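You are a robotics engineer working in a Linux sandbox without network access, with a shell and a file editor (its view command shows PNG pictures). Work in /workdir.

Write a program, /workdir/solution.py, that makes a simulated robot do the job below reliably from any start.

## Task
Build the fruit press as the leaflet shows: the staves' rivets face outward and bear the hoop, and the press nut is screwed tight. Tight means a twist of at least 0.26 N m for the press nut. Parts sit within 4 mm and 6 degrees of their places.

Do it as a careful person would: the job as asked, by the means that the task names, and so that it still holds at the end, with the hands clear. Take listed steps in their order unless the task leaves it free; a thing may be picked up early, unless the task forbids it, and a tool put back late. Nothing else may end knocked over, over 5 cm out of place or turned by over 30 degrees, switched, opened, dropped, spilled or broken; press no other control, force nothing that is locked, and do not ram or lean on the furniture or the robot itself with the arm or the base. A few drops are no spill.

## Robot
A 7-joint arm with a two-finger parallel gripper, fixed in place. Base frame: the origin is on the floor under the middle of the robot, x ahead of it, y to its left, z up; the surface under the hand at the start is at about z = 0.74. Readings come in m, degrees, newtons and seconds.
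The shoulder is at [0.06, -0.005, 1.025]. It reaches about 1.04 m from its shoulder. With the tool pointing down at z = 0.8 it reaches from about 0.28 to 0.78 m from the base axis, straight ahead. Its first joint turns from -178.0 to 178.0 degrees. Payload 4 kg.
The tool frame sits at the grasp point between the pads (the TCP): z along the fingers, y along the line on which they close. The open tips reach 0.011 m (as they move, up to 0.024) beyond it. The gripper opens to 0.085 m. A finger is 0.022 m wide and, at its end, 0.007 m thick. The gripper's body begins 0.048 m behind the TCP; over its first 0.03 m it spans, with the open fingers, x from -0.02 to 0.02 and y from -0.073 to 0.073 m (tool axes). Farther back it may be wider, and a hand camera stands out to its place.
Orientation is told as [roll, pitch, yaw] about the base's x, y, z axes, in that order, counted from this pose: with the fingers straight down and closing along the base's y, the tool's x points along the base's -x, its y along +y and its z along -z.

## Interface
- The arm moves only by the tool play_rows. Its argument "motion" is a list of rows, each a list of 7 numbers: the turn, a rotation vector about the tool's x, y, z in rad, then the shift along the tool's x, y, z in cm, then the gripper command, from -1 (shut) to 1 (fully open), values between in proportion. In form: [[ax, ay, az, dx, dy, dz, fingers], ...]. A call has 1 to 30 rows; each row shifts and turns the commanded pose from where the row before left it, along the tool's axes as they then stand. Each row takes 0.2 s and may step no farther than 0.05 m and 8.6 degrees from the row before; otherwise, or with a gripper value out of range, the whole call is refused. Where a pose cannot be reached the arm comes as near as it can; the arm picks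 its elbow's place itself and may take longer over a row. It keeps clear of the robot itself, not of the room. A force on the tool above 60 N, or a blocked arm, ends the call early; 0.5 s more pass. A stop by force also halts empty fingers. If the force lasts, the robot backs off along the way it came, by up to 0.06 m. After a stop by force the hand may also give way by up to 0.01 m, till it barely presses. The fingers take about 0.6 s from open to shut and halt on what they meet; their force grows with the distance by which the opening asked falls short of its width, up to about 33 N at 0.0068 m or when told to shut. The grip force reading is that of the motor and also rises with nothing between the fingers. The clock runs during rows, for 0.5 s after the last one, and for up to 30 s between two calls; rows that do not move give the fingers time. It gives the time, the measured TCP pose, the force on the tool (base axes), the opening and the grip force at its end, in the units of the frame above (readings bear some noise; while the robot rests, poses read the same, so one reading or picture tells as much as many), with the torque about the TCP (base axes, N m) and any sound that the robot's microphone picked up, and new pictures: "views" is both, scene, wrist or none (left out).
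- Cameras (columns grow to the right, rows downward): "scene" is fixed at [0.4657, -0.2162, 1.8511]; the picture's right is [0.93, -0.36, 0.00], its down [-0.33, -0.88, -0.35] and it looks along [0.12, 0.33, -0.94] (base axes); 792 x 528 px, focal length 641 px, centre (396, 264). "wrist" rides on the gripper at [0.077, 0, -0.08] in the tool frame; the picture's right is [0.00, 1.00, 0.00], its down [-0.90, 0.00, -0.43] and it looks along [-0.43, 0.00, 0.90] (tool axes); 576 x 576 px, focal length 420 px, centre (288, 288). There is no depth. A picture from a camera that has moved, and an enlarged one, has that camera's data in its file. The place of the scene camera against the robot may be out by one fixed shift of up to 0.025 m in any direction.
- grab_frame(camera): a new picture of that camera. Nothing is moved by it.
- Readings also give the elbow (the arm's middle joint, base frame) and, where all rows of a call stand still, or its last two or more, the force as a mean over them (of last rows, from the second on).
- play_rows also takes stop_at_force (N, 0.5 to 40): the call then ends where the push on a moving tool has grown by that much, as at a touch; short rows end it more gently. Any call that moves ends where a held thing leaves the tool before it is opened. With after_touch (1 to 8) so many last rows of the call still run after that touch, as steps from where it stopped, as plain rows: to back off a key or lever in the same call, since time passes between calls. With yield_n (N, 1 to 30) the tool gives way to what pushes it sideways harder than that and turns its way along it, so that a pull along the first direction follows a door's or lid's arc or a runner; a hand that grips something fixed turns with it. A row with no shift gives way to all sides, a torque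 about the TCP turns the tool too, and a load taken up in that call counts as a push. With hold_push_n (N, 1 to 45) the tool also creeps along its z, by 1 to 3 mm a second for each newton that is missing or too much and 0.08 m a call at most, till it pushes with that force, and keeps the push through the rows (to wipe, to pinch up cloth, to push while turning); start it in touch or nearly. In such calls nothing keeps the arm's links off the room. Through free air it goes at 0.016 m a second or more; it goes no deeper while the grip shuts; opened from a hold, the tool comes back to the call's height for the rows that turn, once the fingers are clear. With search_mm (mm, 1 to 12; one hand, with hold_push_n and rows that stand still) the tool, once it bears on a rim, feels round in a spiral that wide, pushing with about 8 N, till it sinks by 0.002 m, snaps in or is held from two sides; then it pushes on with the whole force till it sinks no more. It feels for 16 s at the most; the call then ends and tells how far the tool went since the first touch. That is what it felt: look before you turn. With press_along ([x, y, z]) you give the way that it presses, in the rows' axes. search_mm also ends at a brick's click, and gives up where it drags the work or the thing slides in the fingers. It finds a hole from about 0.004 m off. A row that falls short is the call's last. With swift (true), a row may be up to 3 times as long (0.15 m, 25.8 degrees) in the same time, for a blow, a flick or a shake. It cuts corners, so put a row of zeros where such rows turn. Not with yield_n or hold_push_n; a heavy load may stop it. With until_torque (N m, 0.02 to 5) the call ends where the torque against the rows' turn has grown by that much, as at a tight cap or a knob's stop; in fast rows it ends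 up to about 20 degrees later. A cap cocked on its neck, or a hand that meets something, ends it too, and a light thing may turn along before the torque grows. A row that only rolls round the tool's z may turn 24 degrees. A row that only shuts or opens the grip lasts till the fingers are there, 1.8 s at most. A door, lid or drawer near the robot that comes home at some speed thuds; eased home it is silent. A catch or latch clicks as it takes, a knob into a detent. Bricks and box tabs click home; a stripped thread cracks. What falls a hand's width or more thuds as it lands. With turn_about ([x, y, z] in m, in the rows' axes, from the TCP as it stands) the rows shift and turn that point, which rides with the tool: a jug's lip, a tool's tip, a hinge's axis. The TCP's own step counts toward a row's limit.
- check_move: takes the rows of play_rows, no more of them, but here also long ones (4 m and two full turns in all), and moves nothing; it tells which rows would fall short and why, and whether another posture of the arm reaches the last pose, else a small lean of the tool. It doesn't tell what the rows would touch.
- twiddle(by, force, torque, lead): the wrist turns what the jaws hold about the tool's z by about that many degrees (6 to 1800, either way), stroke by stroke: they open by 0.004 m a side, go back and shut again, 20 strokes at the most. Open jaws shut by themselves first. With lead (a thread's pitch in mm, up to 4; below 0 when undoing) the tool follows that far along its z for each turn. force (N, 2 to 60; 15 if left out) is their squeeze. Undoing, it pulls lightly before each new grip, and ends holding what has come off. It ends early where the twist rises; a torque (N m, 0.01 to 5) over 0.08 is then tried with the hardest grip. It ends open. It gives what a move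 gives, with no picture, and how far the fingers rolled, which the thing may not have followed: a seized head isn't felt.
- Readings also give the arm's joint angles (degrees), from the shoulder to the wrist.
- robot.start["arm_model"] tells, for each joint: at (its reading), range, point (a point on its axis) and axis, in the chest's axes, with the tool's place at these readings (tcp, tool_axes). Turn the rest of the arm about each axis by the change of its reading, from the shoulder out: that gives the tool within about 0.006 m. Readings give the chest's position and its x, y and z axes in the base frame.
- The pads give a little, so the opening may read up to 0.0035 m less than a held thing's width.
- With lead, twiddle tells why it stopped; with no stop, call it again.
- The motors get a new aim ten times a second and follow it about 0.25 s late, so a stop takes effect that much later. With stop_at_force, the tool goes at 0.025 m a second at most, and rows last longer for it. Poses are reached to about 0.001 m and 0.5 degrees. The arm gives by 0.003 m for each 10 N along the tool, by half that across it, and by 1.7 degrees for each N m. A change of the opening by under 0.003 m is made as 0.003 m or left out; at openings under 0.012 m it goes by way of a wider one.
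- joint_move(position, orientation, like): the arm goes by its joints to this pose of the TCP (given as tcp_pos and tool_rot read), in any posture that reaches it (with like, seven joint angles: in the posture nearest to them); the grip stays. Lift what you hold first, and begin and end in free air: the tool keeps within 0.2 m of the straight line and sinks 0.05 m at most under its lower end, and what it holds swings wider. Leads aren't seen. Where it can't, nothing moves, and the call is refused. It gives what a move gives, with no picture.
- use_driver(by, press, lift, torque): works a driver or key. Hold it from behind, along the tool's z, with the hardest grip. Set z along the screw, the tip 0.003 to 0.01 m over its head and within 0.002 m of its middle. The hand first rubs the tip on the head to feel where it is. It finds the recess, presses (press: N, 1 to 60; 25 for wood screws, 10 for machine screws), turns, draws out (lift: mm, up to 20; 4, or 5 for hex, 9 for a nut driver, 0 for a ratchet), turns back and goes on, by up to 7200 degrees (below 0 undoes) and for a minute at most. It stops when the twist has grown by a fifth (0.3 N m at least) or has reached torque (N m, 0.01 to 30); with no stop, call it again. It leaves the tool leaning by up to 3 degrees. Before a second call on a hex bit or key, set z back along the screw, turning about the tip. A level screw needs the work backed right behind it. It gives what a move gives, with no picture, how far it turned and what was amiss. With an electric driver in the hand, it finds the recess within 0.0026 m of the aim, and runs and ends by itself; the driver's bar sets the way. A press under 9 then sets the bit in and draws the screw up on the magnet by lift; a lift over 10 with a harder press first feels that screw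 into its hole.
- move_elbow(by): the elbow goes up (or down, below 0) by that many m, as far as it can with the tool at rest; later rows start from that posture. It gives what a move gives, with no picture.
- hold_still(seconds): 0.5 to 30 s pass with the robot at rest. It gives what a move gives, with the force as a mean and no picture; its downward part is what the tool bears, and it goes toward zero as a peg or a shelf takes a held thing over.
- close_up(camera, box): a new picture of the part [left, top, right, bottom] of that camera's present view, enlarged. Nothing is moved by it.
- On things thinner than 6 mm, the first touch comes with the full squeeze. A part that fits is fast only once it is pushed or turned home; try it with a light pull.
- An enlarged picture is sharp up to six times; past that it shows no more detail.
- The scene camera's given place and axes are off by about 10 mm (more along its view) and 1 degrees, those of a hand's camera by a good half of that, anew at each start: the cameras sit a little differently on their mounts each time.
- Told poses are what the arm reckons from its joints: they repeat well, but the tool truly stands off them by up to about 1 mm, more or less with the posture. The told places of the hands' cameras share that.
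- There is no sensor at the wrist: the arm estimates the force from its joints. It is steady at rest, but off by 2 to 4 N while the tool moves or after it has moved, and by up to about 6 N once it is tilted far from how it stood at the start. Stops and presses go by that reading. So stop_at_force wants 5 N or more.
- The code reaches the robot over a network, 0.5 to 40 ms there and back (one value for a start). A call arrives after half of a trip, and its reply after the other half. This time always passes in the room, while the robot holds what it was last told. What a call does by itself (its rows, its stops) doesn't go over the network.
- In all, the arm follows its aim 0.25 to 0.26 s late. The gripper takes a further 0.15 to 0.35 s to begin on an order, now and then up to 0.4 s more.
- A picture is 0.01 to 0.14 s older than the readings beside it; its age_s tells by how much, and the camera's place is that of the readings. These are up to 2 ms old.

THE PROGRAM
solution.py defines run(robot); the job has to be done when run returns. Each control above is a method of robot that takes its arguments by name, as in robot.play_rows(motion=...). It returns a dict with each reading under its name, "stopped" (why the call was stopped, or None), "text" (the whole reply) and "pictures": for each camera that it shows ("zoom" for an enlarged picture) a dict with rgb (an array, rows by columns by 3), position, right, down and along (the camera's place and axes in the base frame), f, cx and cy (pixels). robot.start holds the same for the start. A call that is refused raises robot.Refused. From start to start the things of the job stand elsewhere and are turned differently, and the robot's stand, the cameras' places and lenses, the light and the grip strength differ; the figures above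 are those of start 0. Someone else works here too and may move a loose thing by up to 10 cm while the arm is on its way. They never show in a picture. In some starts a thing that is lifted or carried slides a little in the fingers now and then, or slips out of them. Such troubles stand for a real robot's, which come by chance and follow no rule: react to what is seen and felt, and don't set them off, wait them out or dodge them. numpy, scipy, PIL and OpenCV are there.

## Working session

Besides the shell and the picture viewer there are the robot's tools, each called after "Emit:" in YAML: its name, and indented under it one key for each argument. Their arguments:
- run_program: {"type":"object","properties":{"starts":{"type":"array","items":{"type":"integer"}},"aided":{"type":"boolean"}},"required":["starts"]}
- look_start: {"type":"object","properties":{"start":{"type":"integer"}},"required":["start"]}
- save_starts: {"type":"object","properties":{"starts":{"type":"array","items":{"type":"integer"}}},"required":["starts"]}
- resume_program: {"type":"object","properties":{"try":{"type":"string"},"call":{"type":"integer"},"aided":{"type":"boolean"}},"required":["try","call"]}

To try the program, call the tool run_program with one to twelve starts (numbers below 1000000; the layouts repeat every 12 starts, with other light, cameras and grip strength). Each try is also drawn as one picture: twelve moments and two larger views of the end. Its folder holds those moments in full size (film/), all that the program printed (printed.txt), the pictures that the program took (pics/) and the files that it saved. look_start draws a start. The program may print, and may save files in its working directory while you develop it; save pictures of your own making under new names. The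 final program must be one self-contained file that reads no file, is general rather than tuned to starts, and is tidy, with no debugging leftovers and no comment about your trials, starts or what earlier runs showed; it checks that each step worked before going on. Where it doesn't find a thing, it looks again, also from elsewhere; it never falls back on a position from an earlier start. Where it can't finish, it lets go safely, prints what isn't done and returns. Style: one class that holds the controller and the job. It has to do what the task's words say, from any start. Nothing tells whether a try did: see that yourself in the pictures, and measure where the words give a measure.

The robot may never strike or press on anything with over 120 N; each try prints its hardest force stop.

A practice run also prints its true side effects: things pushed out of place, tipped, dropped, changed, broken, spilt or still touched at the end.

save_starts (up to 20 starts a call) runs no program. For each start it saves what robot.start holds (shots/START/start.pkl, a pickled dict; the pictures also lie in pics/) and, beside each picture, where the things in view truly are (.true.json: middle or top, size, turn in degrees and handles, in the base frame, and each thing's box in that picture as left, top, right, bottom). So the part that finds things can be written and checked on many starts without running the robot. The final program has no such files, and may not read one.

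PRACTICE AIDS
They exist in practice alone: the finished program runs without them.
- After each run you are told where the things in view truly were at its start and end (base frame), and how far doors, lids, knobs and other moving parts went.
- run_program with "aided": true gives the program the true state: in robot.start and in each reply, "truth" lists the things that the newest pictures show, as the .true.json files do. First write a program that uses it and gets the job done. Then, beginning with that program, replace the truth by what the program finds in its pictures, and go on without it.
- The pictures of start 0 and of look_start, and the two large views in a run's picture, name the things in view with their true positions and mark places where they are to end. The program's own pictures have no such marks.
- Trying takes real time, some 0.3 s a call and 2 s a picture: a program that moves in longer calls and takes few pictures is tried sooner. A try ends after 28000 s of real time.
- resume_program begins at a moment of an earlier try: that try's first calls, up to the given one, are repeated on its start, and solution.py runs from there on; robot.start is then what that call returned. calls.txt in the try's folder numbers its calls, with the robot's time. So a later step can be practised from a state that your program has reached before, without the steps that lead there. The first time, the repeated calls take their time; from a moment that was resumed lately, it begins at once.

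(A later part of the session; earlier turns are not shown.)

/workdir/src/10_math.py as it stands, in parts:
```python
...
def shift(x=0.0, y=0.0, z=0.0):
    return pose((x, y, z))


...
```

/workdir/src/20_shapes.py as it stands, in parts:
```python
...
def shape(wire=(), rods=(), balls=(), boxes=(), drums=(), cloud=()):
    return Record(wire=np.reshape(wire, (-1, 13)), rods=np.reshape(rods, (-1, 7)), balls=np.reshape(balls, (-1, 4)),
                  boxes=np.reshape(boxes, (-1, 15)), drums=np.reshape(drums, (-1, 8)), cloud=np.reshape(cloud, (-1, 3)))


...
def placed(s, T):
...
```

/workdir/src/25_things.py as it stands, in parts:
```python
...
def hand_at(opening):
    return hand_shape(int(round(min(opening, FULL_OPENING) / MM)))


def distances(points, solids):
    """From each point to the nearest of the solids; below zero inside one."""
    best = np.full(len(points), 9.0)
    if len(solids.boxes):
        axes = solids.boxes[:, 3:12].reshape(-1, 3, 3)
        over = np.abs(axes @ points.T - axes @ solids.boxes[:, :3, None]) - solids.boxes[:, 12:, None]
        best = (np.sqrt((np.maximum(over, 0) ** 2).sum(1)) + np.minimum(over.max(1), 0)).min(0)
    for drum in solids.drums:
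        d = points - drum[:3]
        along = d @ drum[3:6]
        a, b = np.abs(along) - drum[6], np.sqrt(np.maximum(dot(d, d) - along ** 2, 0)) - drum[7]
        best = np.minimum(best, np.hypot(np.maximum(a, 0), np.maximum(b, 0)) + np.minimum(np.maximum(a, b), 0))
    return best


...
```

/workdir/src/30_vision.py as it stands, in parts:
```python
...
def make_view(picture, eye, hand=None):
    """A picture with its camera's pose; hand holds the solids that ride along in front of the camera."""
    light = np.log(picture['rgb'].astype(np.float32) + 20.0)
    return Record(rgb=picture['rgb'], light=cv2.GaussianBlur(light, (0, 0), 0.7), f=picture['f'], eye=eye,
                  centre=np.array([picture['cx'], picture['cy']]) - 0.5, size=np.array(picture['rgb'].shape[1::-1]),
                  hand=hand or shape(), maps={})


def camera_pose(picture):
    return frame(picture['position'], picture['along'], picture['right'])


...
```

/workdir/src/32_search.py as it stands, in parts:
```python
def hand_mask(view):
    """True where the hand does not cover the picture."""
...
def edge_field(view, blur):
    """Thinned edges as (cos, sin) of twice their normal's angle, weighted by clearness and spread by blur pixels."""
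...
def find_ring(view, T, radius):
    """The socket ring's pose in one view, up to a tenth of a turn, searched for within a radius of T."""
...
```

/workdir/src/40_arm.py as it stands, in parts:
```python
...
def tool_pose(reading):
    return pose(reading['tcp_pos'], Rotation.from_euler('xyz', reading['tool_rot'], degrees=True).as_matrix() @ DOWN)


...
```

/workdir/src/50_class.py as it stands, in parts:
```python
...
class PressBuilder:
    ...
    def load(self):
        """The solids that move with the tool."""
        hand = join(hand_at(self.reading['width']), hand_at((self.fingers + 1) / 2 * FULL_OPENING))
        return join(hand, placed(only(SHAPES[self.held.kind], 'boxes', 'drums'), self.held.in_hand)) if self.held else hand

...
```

```bash
cd /workdir && cat src/40_arm.py src/50_class.py; cat dev/t_survey.py dev/t0.py dev/lib.py dev/build.py
```

```text
# ---------------------------------------------------------------- the arm

DOWN = np.diag([-1.0, 1.0, -1.0])


def tool_pose(reading):
    return pose(reading['tcp_pos'], Rotation.from_euler('xyz', reading['tool_rot'], degrees=True).as_matrix() @ DOWN)


def arm_of(start):
    """The arm as shoulder, elbow and wrist, each a single point."""
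    model = start['arm_model']
    points = np.array(model['point'] + [model['tcp']])
    lengths = [np.linalg.norm(points[j] - points[i]) for i, j in ((1, 3), (3, 5), (5, 7))]
    return Record(shoulder=np.r_[points[0, :2], points[1, 2]] + start['chest position'], lengths=lengths, limits=rad(model['range']))


def forward(arm, q):
    """Tool pose, elbow and wrist at the joint angles q."""
    T, joints = pose(arm.shoulder), []
    for (twist, bend), length in zip(((q[0], q[1]), (-q[2], q[3]), (-q[4], q[5])), arm.lengths):
        T = T @ turn(Z, twist) @ turn(Y, bend) @ shift(z=length)
        joints.append(T[:3, 3])
    return T @ turn(Z, np.pi - q[6]), joints[0], joints[1]


def postures(arm, T, swivels):
    """Joint angles for a tool pose, one row for each swivel of the elbow away from straight up; None if too far."""
    upper, fore, hand = arm.lengths
    span = T[:3, 3] - hand * T[:3, 2] - arm.shoulder
    reach = np.linalg.norm(span)
    if not upper - fore < reach < upper + fore:
        return None
    axes = frame(arm.shoulder, span, Z)[:3, :3]
    out = (upper ** 2 - fore ** 2 + reach ** 2) / (2 * reach)
    side = np.sqrt(upper ** 2 - out ** 2)
    e1 = np.c_[side * np.cos(swivels), side * np.sin(swivels), np.full(len(swivels), out)] @ axes.T / upper
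    e2 = (span - upper * e1) / fore
    hinge = unit(np.cross(e1, e2))

    def twist_bend_twist(M, free):
        first, bend = np.arctan2(M[:, 1, 2], M[:, 0, 2]), np.arccos(np.clip(M[:, 2, 2], -1, 1))
        last = np.arctan2(M[:, 2, 1], -M[:, 2, 0])
        flip = np.abs((first, last)[free]) > rad((125, 90)[free])
        wrapped = [(a + np.pi * flip + np.pi) % (2 * np.pi) - np.pi for a in (first, last)]
        return wrapped[0], np.where(flip, -bend, bend), wrapped[1]

    q1, q2, q3 = twist_bend_twist(np.stack([np.cross(hinge, e1), hinge, e1], 2), 1)
    q5, q6, q7 = twist_bend_twist(np.stack([np.cross(hinge, e2), hinge, e2], 1) @ T[:3, :3] * (-1, -1, 1), 0)
    return np.c_[q1, q2, -q3, np.arccos(np.clip(dot(e1, e2), -1, 1)), -q5, q6, -q7]


def posture(arm, T):
    """The most comfortable joint angles for a tool pose and their strain (0 is easy); (None, inf) if out of reach."""
    swivels = rad([0, -12, 12, -24, 24])
    q = postures(arm, T, swivels)
    if q is None:
        return None, np.inf
    room = np.minimum(q - arm.limits[:, 0], arm.limits[:, 1] - q) - rad([5, 5, 5, 5, 5, 5, 6])
    room[:, 3] = np.minimum(room[:, 3], q[:, 3] - rad(22))
    strain = np.maximum(1 - room / rad(22), 0).sum(1) + 2 * np.abs(swivels) + np.maximum(np.abs(q[:, 4]) - rad(60), 0)
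    strain[(room < 0).any(1)] = np.inf
    best = np.argmin(strain)
    return (q[best], strain[best]) if np.isfinite(strain[best]) else (None, np.inf)


def between(A, B, step=0.045, angle=rad(8)):
    """Evenly spaced poses after A up to B."""
    twist = twist_between(A, B)
    count = int(max(1, np.ceil(np.linalg.norm(twist[3:]) / step), np.ceil(np.linalg.norm(twist[:3]) / angle)))
    return [nudged(A, twist * k / count) for k in range(1, count + 1)]


def rows_for(start, poses, fingers):
    steps = [inv(a) @ b for a, b in zip([start] + poses, poses)]
    return [[*map(float, rotvec(s)), *map(float, 100 * s[:3, 3]), float(fingers)] for s in steps]


def twist_between(A, B):
    return np.r_[rotvec(B[:3, :3] @ A[:3, :3].T), B[:3, 3] - A[:3, 3]]


def stride(A, B, step):
    """The move from A to B as a share of what one row may do, if no point of the hand is to go much beyond step."""
    distance, angle = apart(A, B)
    return max(distance / step, angle / min(rad(8), step / 0.12))


def effort(q1, q2):
    return (np.abs(q1 - q2) * (1.6, 1.6, 0.3, 1, 0.7, 1, 1)).max()


class Trouble(Exception):
    """A step did not go as it should; the job looks again and goes on."""


class PressBuilder:
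    """Drives the arm and builds the fruit press."""

    def __init__(self, robot):
        self.robot = robot
        self.arm = arm_of(robot.start)
        self.reading = robot.start
        self.aim = self.tool
        self.fingers = 1.0
        picture = robot.start['pictures']['wrist']
        self.told_axes = self.tool[:3, :3].T @ camera_pose(picture)[:3, :3]
        self.mount = inv(self.tool) @ camera_pose(picture)
        self.press = None
        self.surroundings = shape()
        self.parts = []
        self.held = None
        self.views = []

    # ------------------------------------------------------------ moving

    @property
    def tool(self):
        return tool_pose(self.reading)

    @property
    def force(self):
        return np.array(self.reading['wrist_force'])

    def play(self, poses, free=True, **options):
        """Runs through the poses; returns whether all were played. In free air the aim is trimmed to the readings."""
        for i in range(0, len(poses), 30):
            batch = poses[i:i + 30]
            self.reading = self.robot.play_rows(motion=rows_for(self.aim, batch, self.fingers), **options)
            distance, angle = apart(batch[-1], self.tool)
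            if self.reading['stopped'] or distance > 0.015 or angle > rad(3):
                self.aim = self.tool
                return False
            self.aim = batch[-1]
        if free:
            self.aim = nudged(self.aim, 0.25 * twist_between(self.aim, self.tool))
        return True

    def glide(self, T, step=0.03, **options):
        """A straight move."""
        return self.play(between(self.aim, T, step), **options)

    def set_opening(self, opening):
        self.fingers = float(np.clip(2 * opening / FULL_OPENING - 1, -1, 1))

    def grip(self, opening):
        self.set_opening(opening)
        self.play([self.aim], free=False)

    def world(self, but=()):
        """Everything that stands still, as one shape."""
        things = [placed(SHAPES[p.kind], p.T) for p in self.parts if p is not self.held and not any(p is b for b in but)]
        return join(placed(PRESS, self.press), self.surroundings, *things)

    def load(self):
        """The solids that move with the tool."""
        hand = join(hand_at(self.reading['width']), hand_at((self.fingers + 1) / 2 * FULL_OPENING))
        return join(hand, placed(only(SHAPES[self.held.kind], 'boxes', 'drums'), self.held.in_hand)) if self.held else hand

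    def joints(self):
        """The joint angles of the arm's simple model at the present aim."""
        now = rad(self.reading['joint angles'])
        options = postures(self.arm, self.aim, rad(steps(90, 3)))
        if options is None:
            return now
        options = np.r_[options, options * (1, 1, 1, 1, 1, -1, 1) + np.pi * np.array([0, 0, 0, 0, 1, 0, 1])]
        options += np.round((now - options) / (2 * np.pi)) * 2 * np.pi
        return options[np.argmin(np.linalg.norm(options - now, axis=1))]

    def route(self, start, goal, solids, cloud):
        """Poses along a clear path between two postures, raised at the shoulder as far as needed; None if there is none."""
        first, last = forward(self.arm, start)[0], forward(self.arm, goal)[0]
        ends = [(T, clearance(solids, T, cloud, self.press)) for T in (first, last)]
        for rise, ramp in ((0, 0.3), (0.12, 0.3), (0.24, 0.25), (0.24, 0.08), (0.4, 0.25), (0.4, 0.08), (0.6, 0.12)):
            def at(s):
                along = np.clip((s - 0.6 * (0.3 - ramp)) / (1 - 1.2 * (0.3 - ramp)), 0, 1)
                lift = rise * np.sin(np.pi / 2 * min(1, s / 0.3, (1 - s) / 0.3))
                return forward(self.arm, start + (goal - start) * along - lift * np.eye(7)[1])[0]

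            poses, s, gap = [first], 0.0, ends[0][1]
            while s < 1 and len(poses) < 200:
                step = min(1 - s, 0.25)
                while True:
                    T = at(s + step)
                    excess = stride(poses[-1], T, np.clip(gap, 0.012, 0.045))
                    if excess <= 1:
                        break
                    step *= 0.93 / excess
                s, gap = s + step, clearance(solids, T, cloud, self.press)
                poses.append(T)
                if gap < min([0.028] + [g - 0.002 + 0.15 * apart(T, end)[0] for end, g in ends]):
                    break
            else:
                if s >= 1:
                    return poses[1:]
        return None

    def travel(self, T):
        """Goes to a pose by a clear path."""
        goal, _ = posture(self.arm, T)
        if goal is None:
            raise Trouble('a pose is out of reach')
        for _ in range(3):
            poses = self.route(self.joints(), goal, self.load(), self.world().cloud)
            if poses is None:
                raise Trouble('there is no clear path')
            if apart(self.aim, poses[0])[0] > 0.048 or apart(self.aim, poses[0])[1] > rad(8.5):
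                poses = between(self.aim, poses[0]) + poses[1:]
            if self.play(poses):
                return
            if self.reading['stopped']:
                raise Trouble('the arm was stopped: ' + str(self.reading['stopped']))
        raise Trouble('the arm falls short of a pose')

    def reachable(self, T, solids, cloud, margin):
        return posture(self.arm, T)[0] is not None and clearance(solids, T, cloud, self.press, margin + MM) >= margin

    # ------------------------------------------------------------ looking

    def snap(self, box=None):
        """A wrist picture, or an enlarged part of it."""
        if box is None:
            picture = self.robot.grab_frame(camera='wrist')['pictures']['wrist']
        else:
            picture = self.robot.close_up(camera='wrist', box=box)['pictures']['zoom']
        tool = pose(self.reading['tcp_pos'], camera_pose(picture)[:3, :3] @ self.told_axes.T)
        view = make_view(picture, tool @ self.mount, placed(hand_at(self.reading['width']), tool))
        view.tool = tool
        return view

    def viewpoint(self, target, distance, azimuth, slant, roll):
        """The tool pose that shows the target, above the fingers in the picture, from this direction."""
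        out = bearing(azimuth) * np.sin(slant) + Z * np.cos(slant)
        eye = frame(target + out * distance, -out, bearing(azimuth - np.pi / 2)) @ turn(Z, roll) @ turn(X, rad(-9))
        return eye @ inv(self.mount)

    def visit(self, poses):
        """Goes to each pose that can be reached, the nearest first, and yields there."""
        left = [(T, posture(self.arm, T)[0]) for T in poses]
        while left:
            now = rad(self.reading['joint angles'])
            T, _ = left.pop(int(np.argmin([effort(now, q) for _, q in left])))
            try:
                self.travel(T)
            except Trouble:
                continue
            yield T

    def choose_views(self, points, aims, distance, count, slants=(30,), blockers=None, known=()):
        """Up to count viewpoints that, with the known views, show the points from as many sides as can be."""
        sides = np.array([bearing(a) for a in np.arange(8) * np.pi / 4])
        focal = self.robot.start['pictures']['wrist']['f'] / self.robot.start['pictures']['wrist']['cx']

        def worth(eye):
            local = apply(inv(eye), points)
            u, v = (local[:, :2] / np.maximum(local[:, 2:], 1e-3) * focal).T
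            seen = (np.abs(u) < 0.92) & (v > -0.92) & ((v < 0.15) | ((v < 0.75) & (np.abs(u) < 0.35)))
            if blockers is not None:
                seen &= ~hidden(points, eye[:3, 3], blockers)
            out = eye[:3, 3] - points
            sharp = np.minimum(distance / np.linalg.norm(out, axis=1), 1) ** 2
            return (seen * sharp)[:, None] * np.clip(0.25 + unit(out) @ sides.T / 0.5, 0.1, 1)

        options = []
        for aim, azimuth, slant, roll in itertools.product(aims, np.arange(10) * np.pi / 5, slants, np.arange(4) * np.pi / 2):
            T = self.viewpoint(aim, distance, azimuth, rad(slant), roll)
            q, strain = posture(self.arm, T)
            if q is not None and strain < 1.2:
                options.append((T, q, worth(T @ self.mount)))
        solids, cloud = self.load(), self.world().cloud
        have = sum((worth(view.eye) for view in known), np.zeros((len(points), 8)))
        chosen, postures_so_far = [], [rad(self.reading['joint angles'])]
        while options and len(chosen) < count:
            gains = [(np.exp(-have) * (1 - np.exp(-w))).sum() / (1 + 0.12 * min(effort(q, p) for p in postures_so_far)) for _, q, w in options]
            for i in np.argsort(gains)[::-1]:
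                T, q, w = options[i]
                options[i] = None
                if clearance(solids, T, cloud, self.press) > 0.03:
                    chosen.append(T)
                    postures_so_far.append(q)
                    have = have + w
                    break
            options = [option for option in options if option is not None]
        return chosen

    def locate_press(self):
        """Finds the press and, from several views of it, the wrist camera's true place on the hand."""
        picture = self.robot.start['pictures']['scene']
        scene = make_view(picture, camera_pose(picture))
        guesses = red_places(scene, TABLE_GUESS + 0.05) + [0.6 * bearing(a) + Z * (TABLE_GUESS + 0.05) for a in rad([0, 30, -30, 60, -60])]
        for guess in guesses:
            self.press = shift(guess[0], guess[1], TABLE_GUESS - TABLE)
            self.surroundings = unexplored(self.press)
            for _ in self.visit(self.choose_views(self.press[None, :3, 3], [self.press[:3, 3]], 0.48, 1, (15, 25))):
                view = self.snap()
                ring, found = find_ring(view, self.press, 0.14)
                if found > 0.6 and self.measure_press(ring):
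                    return
        raise Trouble('the press is not to be seen')

    def measure_press(self, ring):
        self.press = pose(ring[:3, 3]) @ turn(Z, heading(ring[:3, 0]))
        self.surroundings = unexplored(self.press)
        centre, solids, cloud = self.press[:3, 3], self.load(), self.world().cloud
        back, poses = heading(-centre), []
        for azimuth, slant, roll in ((0, 40, 180), (-70, 32, 180), (70, 32, 180), (100, 32, 0), (-100, 32, 0), (180, 18, 0), (30, 30, 0)):
            options = [self.viewpoint(centre, d, back + rad(azimuth), rad(slant - less), rad(roll)) for d in (0.36, 0.41) for less in (0, 12)]
            poses += [T for T in options if self.reachable(T, solids, cloud, 0.03)][:1]
        views, rings, wide = [], [], []
        for _ in self.visit(poses):
            wide.append(self.snap())
            view = self.snap(zoom_box(wide[-1], centre, 0.115))
            ring, found = find_ring(view, self.press, 0.028)
            if found > 0.6:
                views.append(view)
                rings.append(ring)
        if len(views) < 4:
            return False
        T, mount = rough_mount(views, rings, self.mount)
        T, mount = calibrate(RING, T, views, mount, (3, 2.5, 2, 1.5, 1.2, 1, 0.8))
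        for view in wide:
            view.eye = view.tool @ mount
        turns = [T @ turn(Z, k * np.pi / 5) for k in range(10)]
        T = max(turns, key=lambda T: rate(join(RACKS, BOARD_EDGE), T, wide, np.zeros((1, 6)), 1.5 * MM)[0])
        self.press, self.mount = calibrate(PRESS, T, views + wide, mount, (1.5, 1.2, 1, 0.8, 0.7))
        self.views = wide
        return all(fit(RING, self.press, [view], (0.8,), give=[1e-5] * 6)[1] > 0.7 for view in views)

    def survey(self):
        """Pictures of the board and the table round it from many sides."""
        points = apply(self.press, [(x, y, BOARD) for x in steps(0.55, 0.05) for y in steps(0.25, 0.05) + 0.04 if x < 0.05 or (y < 0.2 and round(x / 0.05) % 2)])
        aims = apply(self.press, [(x, y, BOARD) for x in steps(0.45, 0.15) for y in (-0.1, 0.04, 0.18)])
        for _ in self.visit(self.choose_views(points, aims, 0.40, 16, known=self.views)):
            self.views.append(self.snap())

import time,pickle
def dumpviews(views): return [dict(rgb=v.rgb,f=v.f,centre=v.centre,eye=v.eye,tool=getattr(v,'tool',None),hand=vars(v.hand)) for v in views]
def run(robot):
    t=time.time();B=PressBuilder(robot);m0=B.mount
    truth={}
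    class Spy:
        start=robot.start;Refused=robot.Refused
        def __getattr__(s,n):
            def f(**k):
                r=getattr(robot,n)(**k)
                for th in r.get('truth') or []: truth[th['name'],tuple(th['centre'])]=th
                if r.get('stopped'): print('stopped',r['stopped'])
                return r
            return f
    B.robot=Spy()
    B.locate_press()
    d=inv(m0)@B.mount
    print('press',np.round(B.press[:3,3],4),round(np.degrees(heading(B.press[:3,0])),2),'mount',np.round(d[:3,3]*1000,1),np.round(np.degrees(rotvec(d)),2),len(B.views),'t',round(time.time()-t),B.reading['clock'])
    B.survey()
    print(len(B.views),'t',round(time.time()-t),B.reading['clock'])
    sc=robot.grab_frame(camera='scene')['pictures']['scene']
    pickle.dump(dict(views=dumpviews(B.views),press=B.press,mount=B.mount,truth=list(truth.values()),scene=sc,reading={k:v for k,v in B.reading.items() if k not in('pictures','truth')}),open('survey.pkl','wb'))
from lib import *
t=time.time();load('50');print(time.time()-t,len(PRESS.cloud),len(PRESS.wire),len(PRESS.boxes))
for s in range(12):
    st=pickle.load(open(f'/workdir/shots/{s}/start.pkl','rb'));p=st['pictures']['scene']
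    print(s,np.round(red_places(make_view(p,camera_pose(p)),.79),2).tolist())
B=PressBuilder(Record(start=st));B.press=shift(.4,.35,.809);B.surroundings=unexplored(B.press)
t=time.time();v=B.choose_views(B.press[None,:3,3],[B.press[:3,3]],.48,1,(15,25));print(time.time()-t,v)
t=time.time();r=B.route(B.joints(),posture(B.arm,v[0])[0],B.load(),B.world().cloud);print(time.time()-t,len(r))
p=st['pictures']['wrist'];st=pickle.load(open(f'/workdir/shots/0/start.pkl','rb'));p=st['pictures']['wrist']
t=time.time();print(find_ring(make_view(p,camera_pose(p),placed(hand_at(.085),tool_pose(st))),shift(.55,.2,.809),.14),time.time()-t)
import glob,pickle,sys,time
def load(upto='99'):
    g=sys._getframe(1).f_globals
    for f in sorted(glob.glob('/workdir/src/*.py')):
        if f.split('/')[-1][:2]<=upto: exec(compile(open(f).read(),f,'exec'),g)
def mont(ims,out,cols=3,scale=1.):
    sys.path.insert(0,'/workdir'); import mont as m; m.mont(ims,out,cols,scale)
import glob,sys
upto=sys.argv[1] if len(sys.argv)>1 else '99'
txt=''.join(open(f).read() for f in sorted(glob.glob('/workdir/src/*.py')) if f.split('/')[-1][:2]<=upto)
for extra in sys.argv[2:]: txt+='\n'+open(extra).read()
compile(txt,'solution.py','exec')
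open('/workdir/solution.py','w').write(txt)
```

View /workdir/start0/pics/000_scene.png

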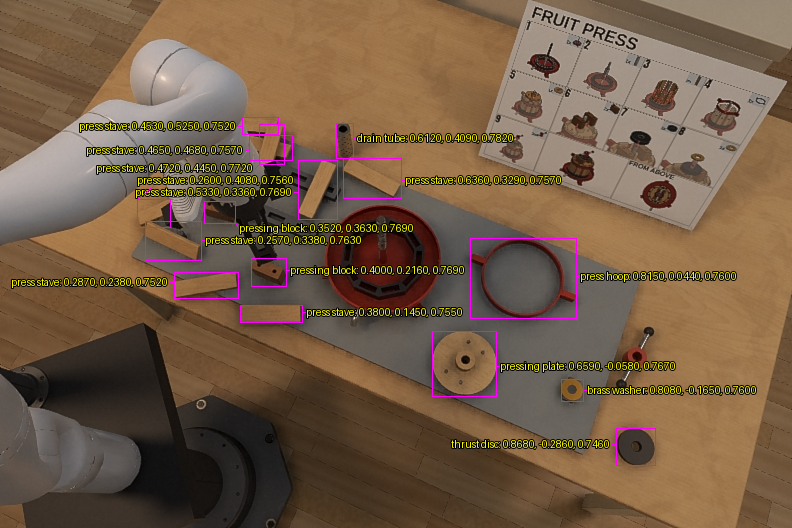

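View /workdir/start0/pics/000_wrist.png

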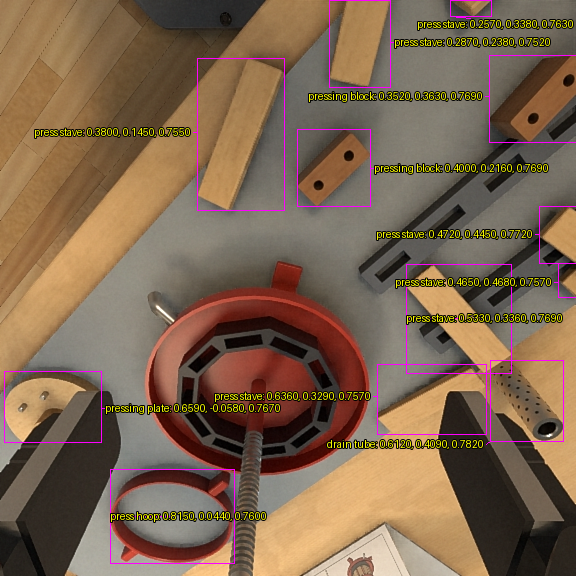

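```bash
cd /workdir && python3 - <<'E'
import re
p='src/25_things.py';s=open(p).read()
s=s.replace('''def distances(points, solids):''','''def hand_in_view(opening):
    """The fingers and the palm, which the wrist camera sees."""
    return shape(boxes=hand_at(opening).boxes[:13])


def distances(points, solids):''')
open(p,'w').write(s)
p='src/50_class.py';s=open(p).read()
s=s.replace("placed(hand_at(self.reading['width']), tool))","placed(hand_in_view(self.reading['width']), tool))")
open(p,'w').write(s)
E
cd dev && cat > t0.py <<'E'
from lib import *
load('50')
st=pickle.load(open(f'/workdir/shots/0/start.pkl','rb'));p=st['pictures']['wrist']
v=make_view(p,camera_pose(p),placed(hand_in_view(.085),tool_pose(st)))
print(hand_mask(v).mean())
t=time.time();print(find_ring(v,shift(.55,.2,.809),.14),time.time()-t)
im=v.rgb.copy();im[hand_mask(v)==0]//=2
f=edge_field(v,1);e=(np.clip(np.hypot(f[...,0],f[...,1]),0,1)*255).astype(np.uint8)
cv2.imwrite('/workdir/tmp/a.png',np.hstack([im[...,::-1],np.dstack([e]*3)]))
E
python3 t0.py; cat ../mont.py
```

```text
0.8114149305555556
(array([[ 9.86885168e-01,  1.60906607e-01, -1.29123351e-02,
         5.97249993e-01],
       [-1.60902897e-01,  9.86969342e-01,  1.33248144e-03,
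         1.50922641e-01],
       [ 1.29584839e-02,  7.62625951e-04,  9.99915744e-01,
         8.17351315e-01],
       [ 0.00000000e+00,  0.00000000e+00,  0.00000000e+00,
         1.00000000e+00]]), np.float64(0.8880141664565177)) 0.35135316848754883
import sys
from PIL import Image
def mont(files,out,cols=2,scale=1.0):
    ims=[Image.open(f).convert('RGB') if isinstance(f,str) else Image.fromarray(f) for f in files]
    ims=[i.resize((int(i.width*scale),int(i.height*scale)),Image.LANCZOS) for i in ims]
    w=max(i.width for i in ims);h=max(i.height for i in ims)
    rows=(len(ims)+cols-1)//cols
    m=Image.new('RGB',(w*cols,h*rows))
    for k,i in enumerate(ims): m.paste(i,((k%cols)*w,(k//cols)*h))
    m.save(out)
if __name__=='__main__':
    mont(sys.argv[4:],sys.argv[1],int(sys.argv[2]),float(sys.argv[3]))
```

View /workdir/tmp/a.png

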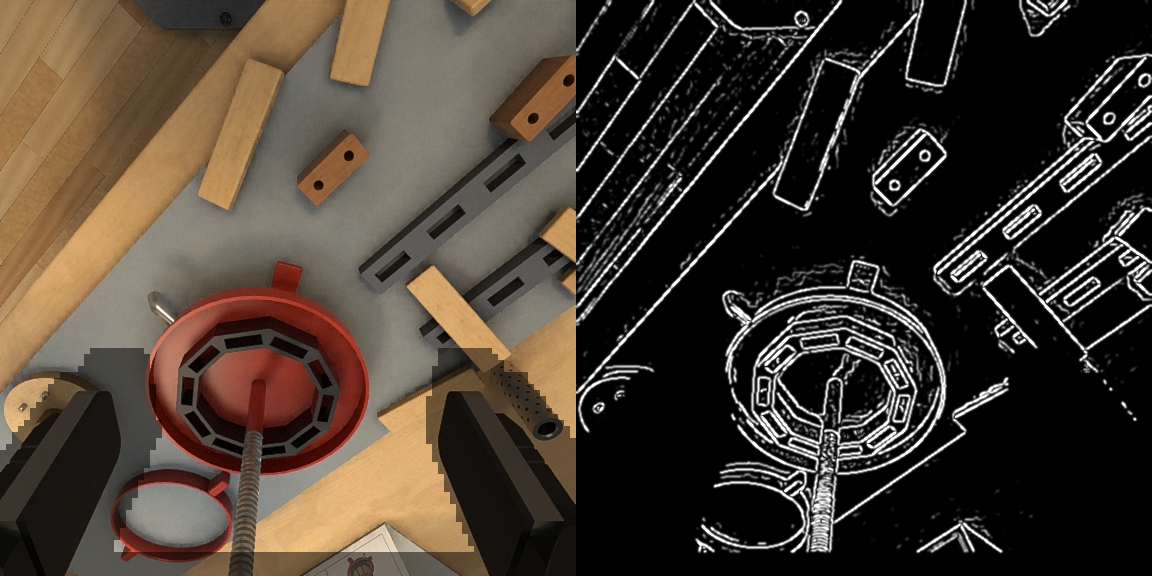

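```bash
cd /workdir && python3 dev/build.py 50 dev/t_survey.py
```

```text
(no output)
```

Emit:
run_program:
  starts: [0]
  aided: true

```text
start 0: the program ran to its end; ended at 73 s after 57 calls; force stops 0; side effects: none; picture: runs/007_start0/film.png
truly, at the start (base frame, m): press stave middle [0.38, 0.145, 0.755], turned 70.0 degrees; press stave middle [0.533, 0.336, 0.769], turned 134.0 degrees; press stave middle [0.453, 0.525, 0.752], turned 63.0 degrees; press stave middle [0.257, 0.338, 0.763], turned 43.0 degrees; press stave middle [0.636, 0.329, 0.757], turned -140.0 degrees; press stave middle [0.472, 0.445, 0.772], turned 147.0 degrees; press stave middle [0.26, 0.408, 0.756], turned 89.0 degrees; press stave middle [0.287, 0.238, 0.752], turned -101.0 degrees; press stave middle [0.465, 0.468, 0.757], turned 51.0 degrees; pressing block middle [0.352, 0.363, 0.769], turned -37.0 degrees; pressing block middle [0.4, 0.216, 0.769], turned -45.0 degrees; drain tube middle [0.612, 0.409, 0.782], turned 68.0 degrees; press hoop middle [0.815, 0.044, 0.76], turned -45.0 degrees; pressing plate middle [0.659, -0.058, 0.767], turned -59.0 degrees; thrust disc middle [0.868, -0.286, 0.746], turned -64.0 degrees; brass washer middle [0.808, -0.165, 0.76], turned -45.0 degrees
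truly, at the end (base frame, m): press stave middle [0.38, 0.145, 0.755], turned 70.0 degrees; press stave middle [0.533, 0.336, 0.769], turned 134.0 degrees; press stave middle [0.453, 0.525, 0.752], turned 63.0 degrees; press stave middle [0.257, 0.338, 0.763], turned 43.0 degrees; press stave middle [0.636, 0.329, 0.757], turned -140.0 degrees; press stave middle [0.472, 0.445, 0.772], turned 147.0 degrees; press stave middle [0.307, 0.501, 0.795], turned -160.0 degrees; press stave middle [0.26, 0.408, 0.756], turned 89.0 degrees; press stave middle [0.287, 0.238, 0.752], turned -101.0 degrees; press stave middle [0.465, 0.468, 0.757], turned 51.0 degrees; pressing block middle [0.352, 0.363, 0.769], turned -37.0 degrees; pressing block middle [0.4, 0.216, 0.769], turned -45.0 degrees; drain tube middle [0.612, 0.409, 0.782], turned 68.0 degrees; press hoop middle [0.815, 0.044, 0.76], turned -45.0 degrees; pressing plate middle [0.659, -0.058, 0.767], turned -59.0 degrees; thrust disc middle [0.868, -0.286, 0.746], turned -64.0 degrees
press [0.5955 0.1552 0.808 ] -45.01 mount [ 2.4 -3.1  6.6] [ 0.36  0.3  -0.15] 7 t 20 23.7
23 t 51 72.5
```

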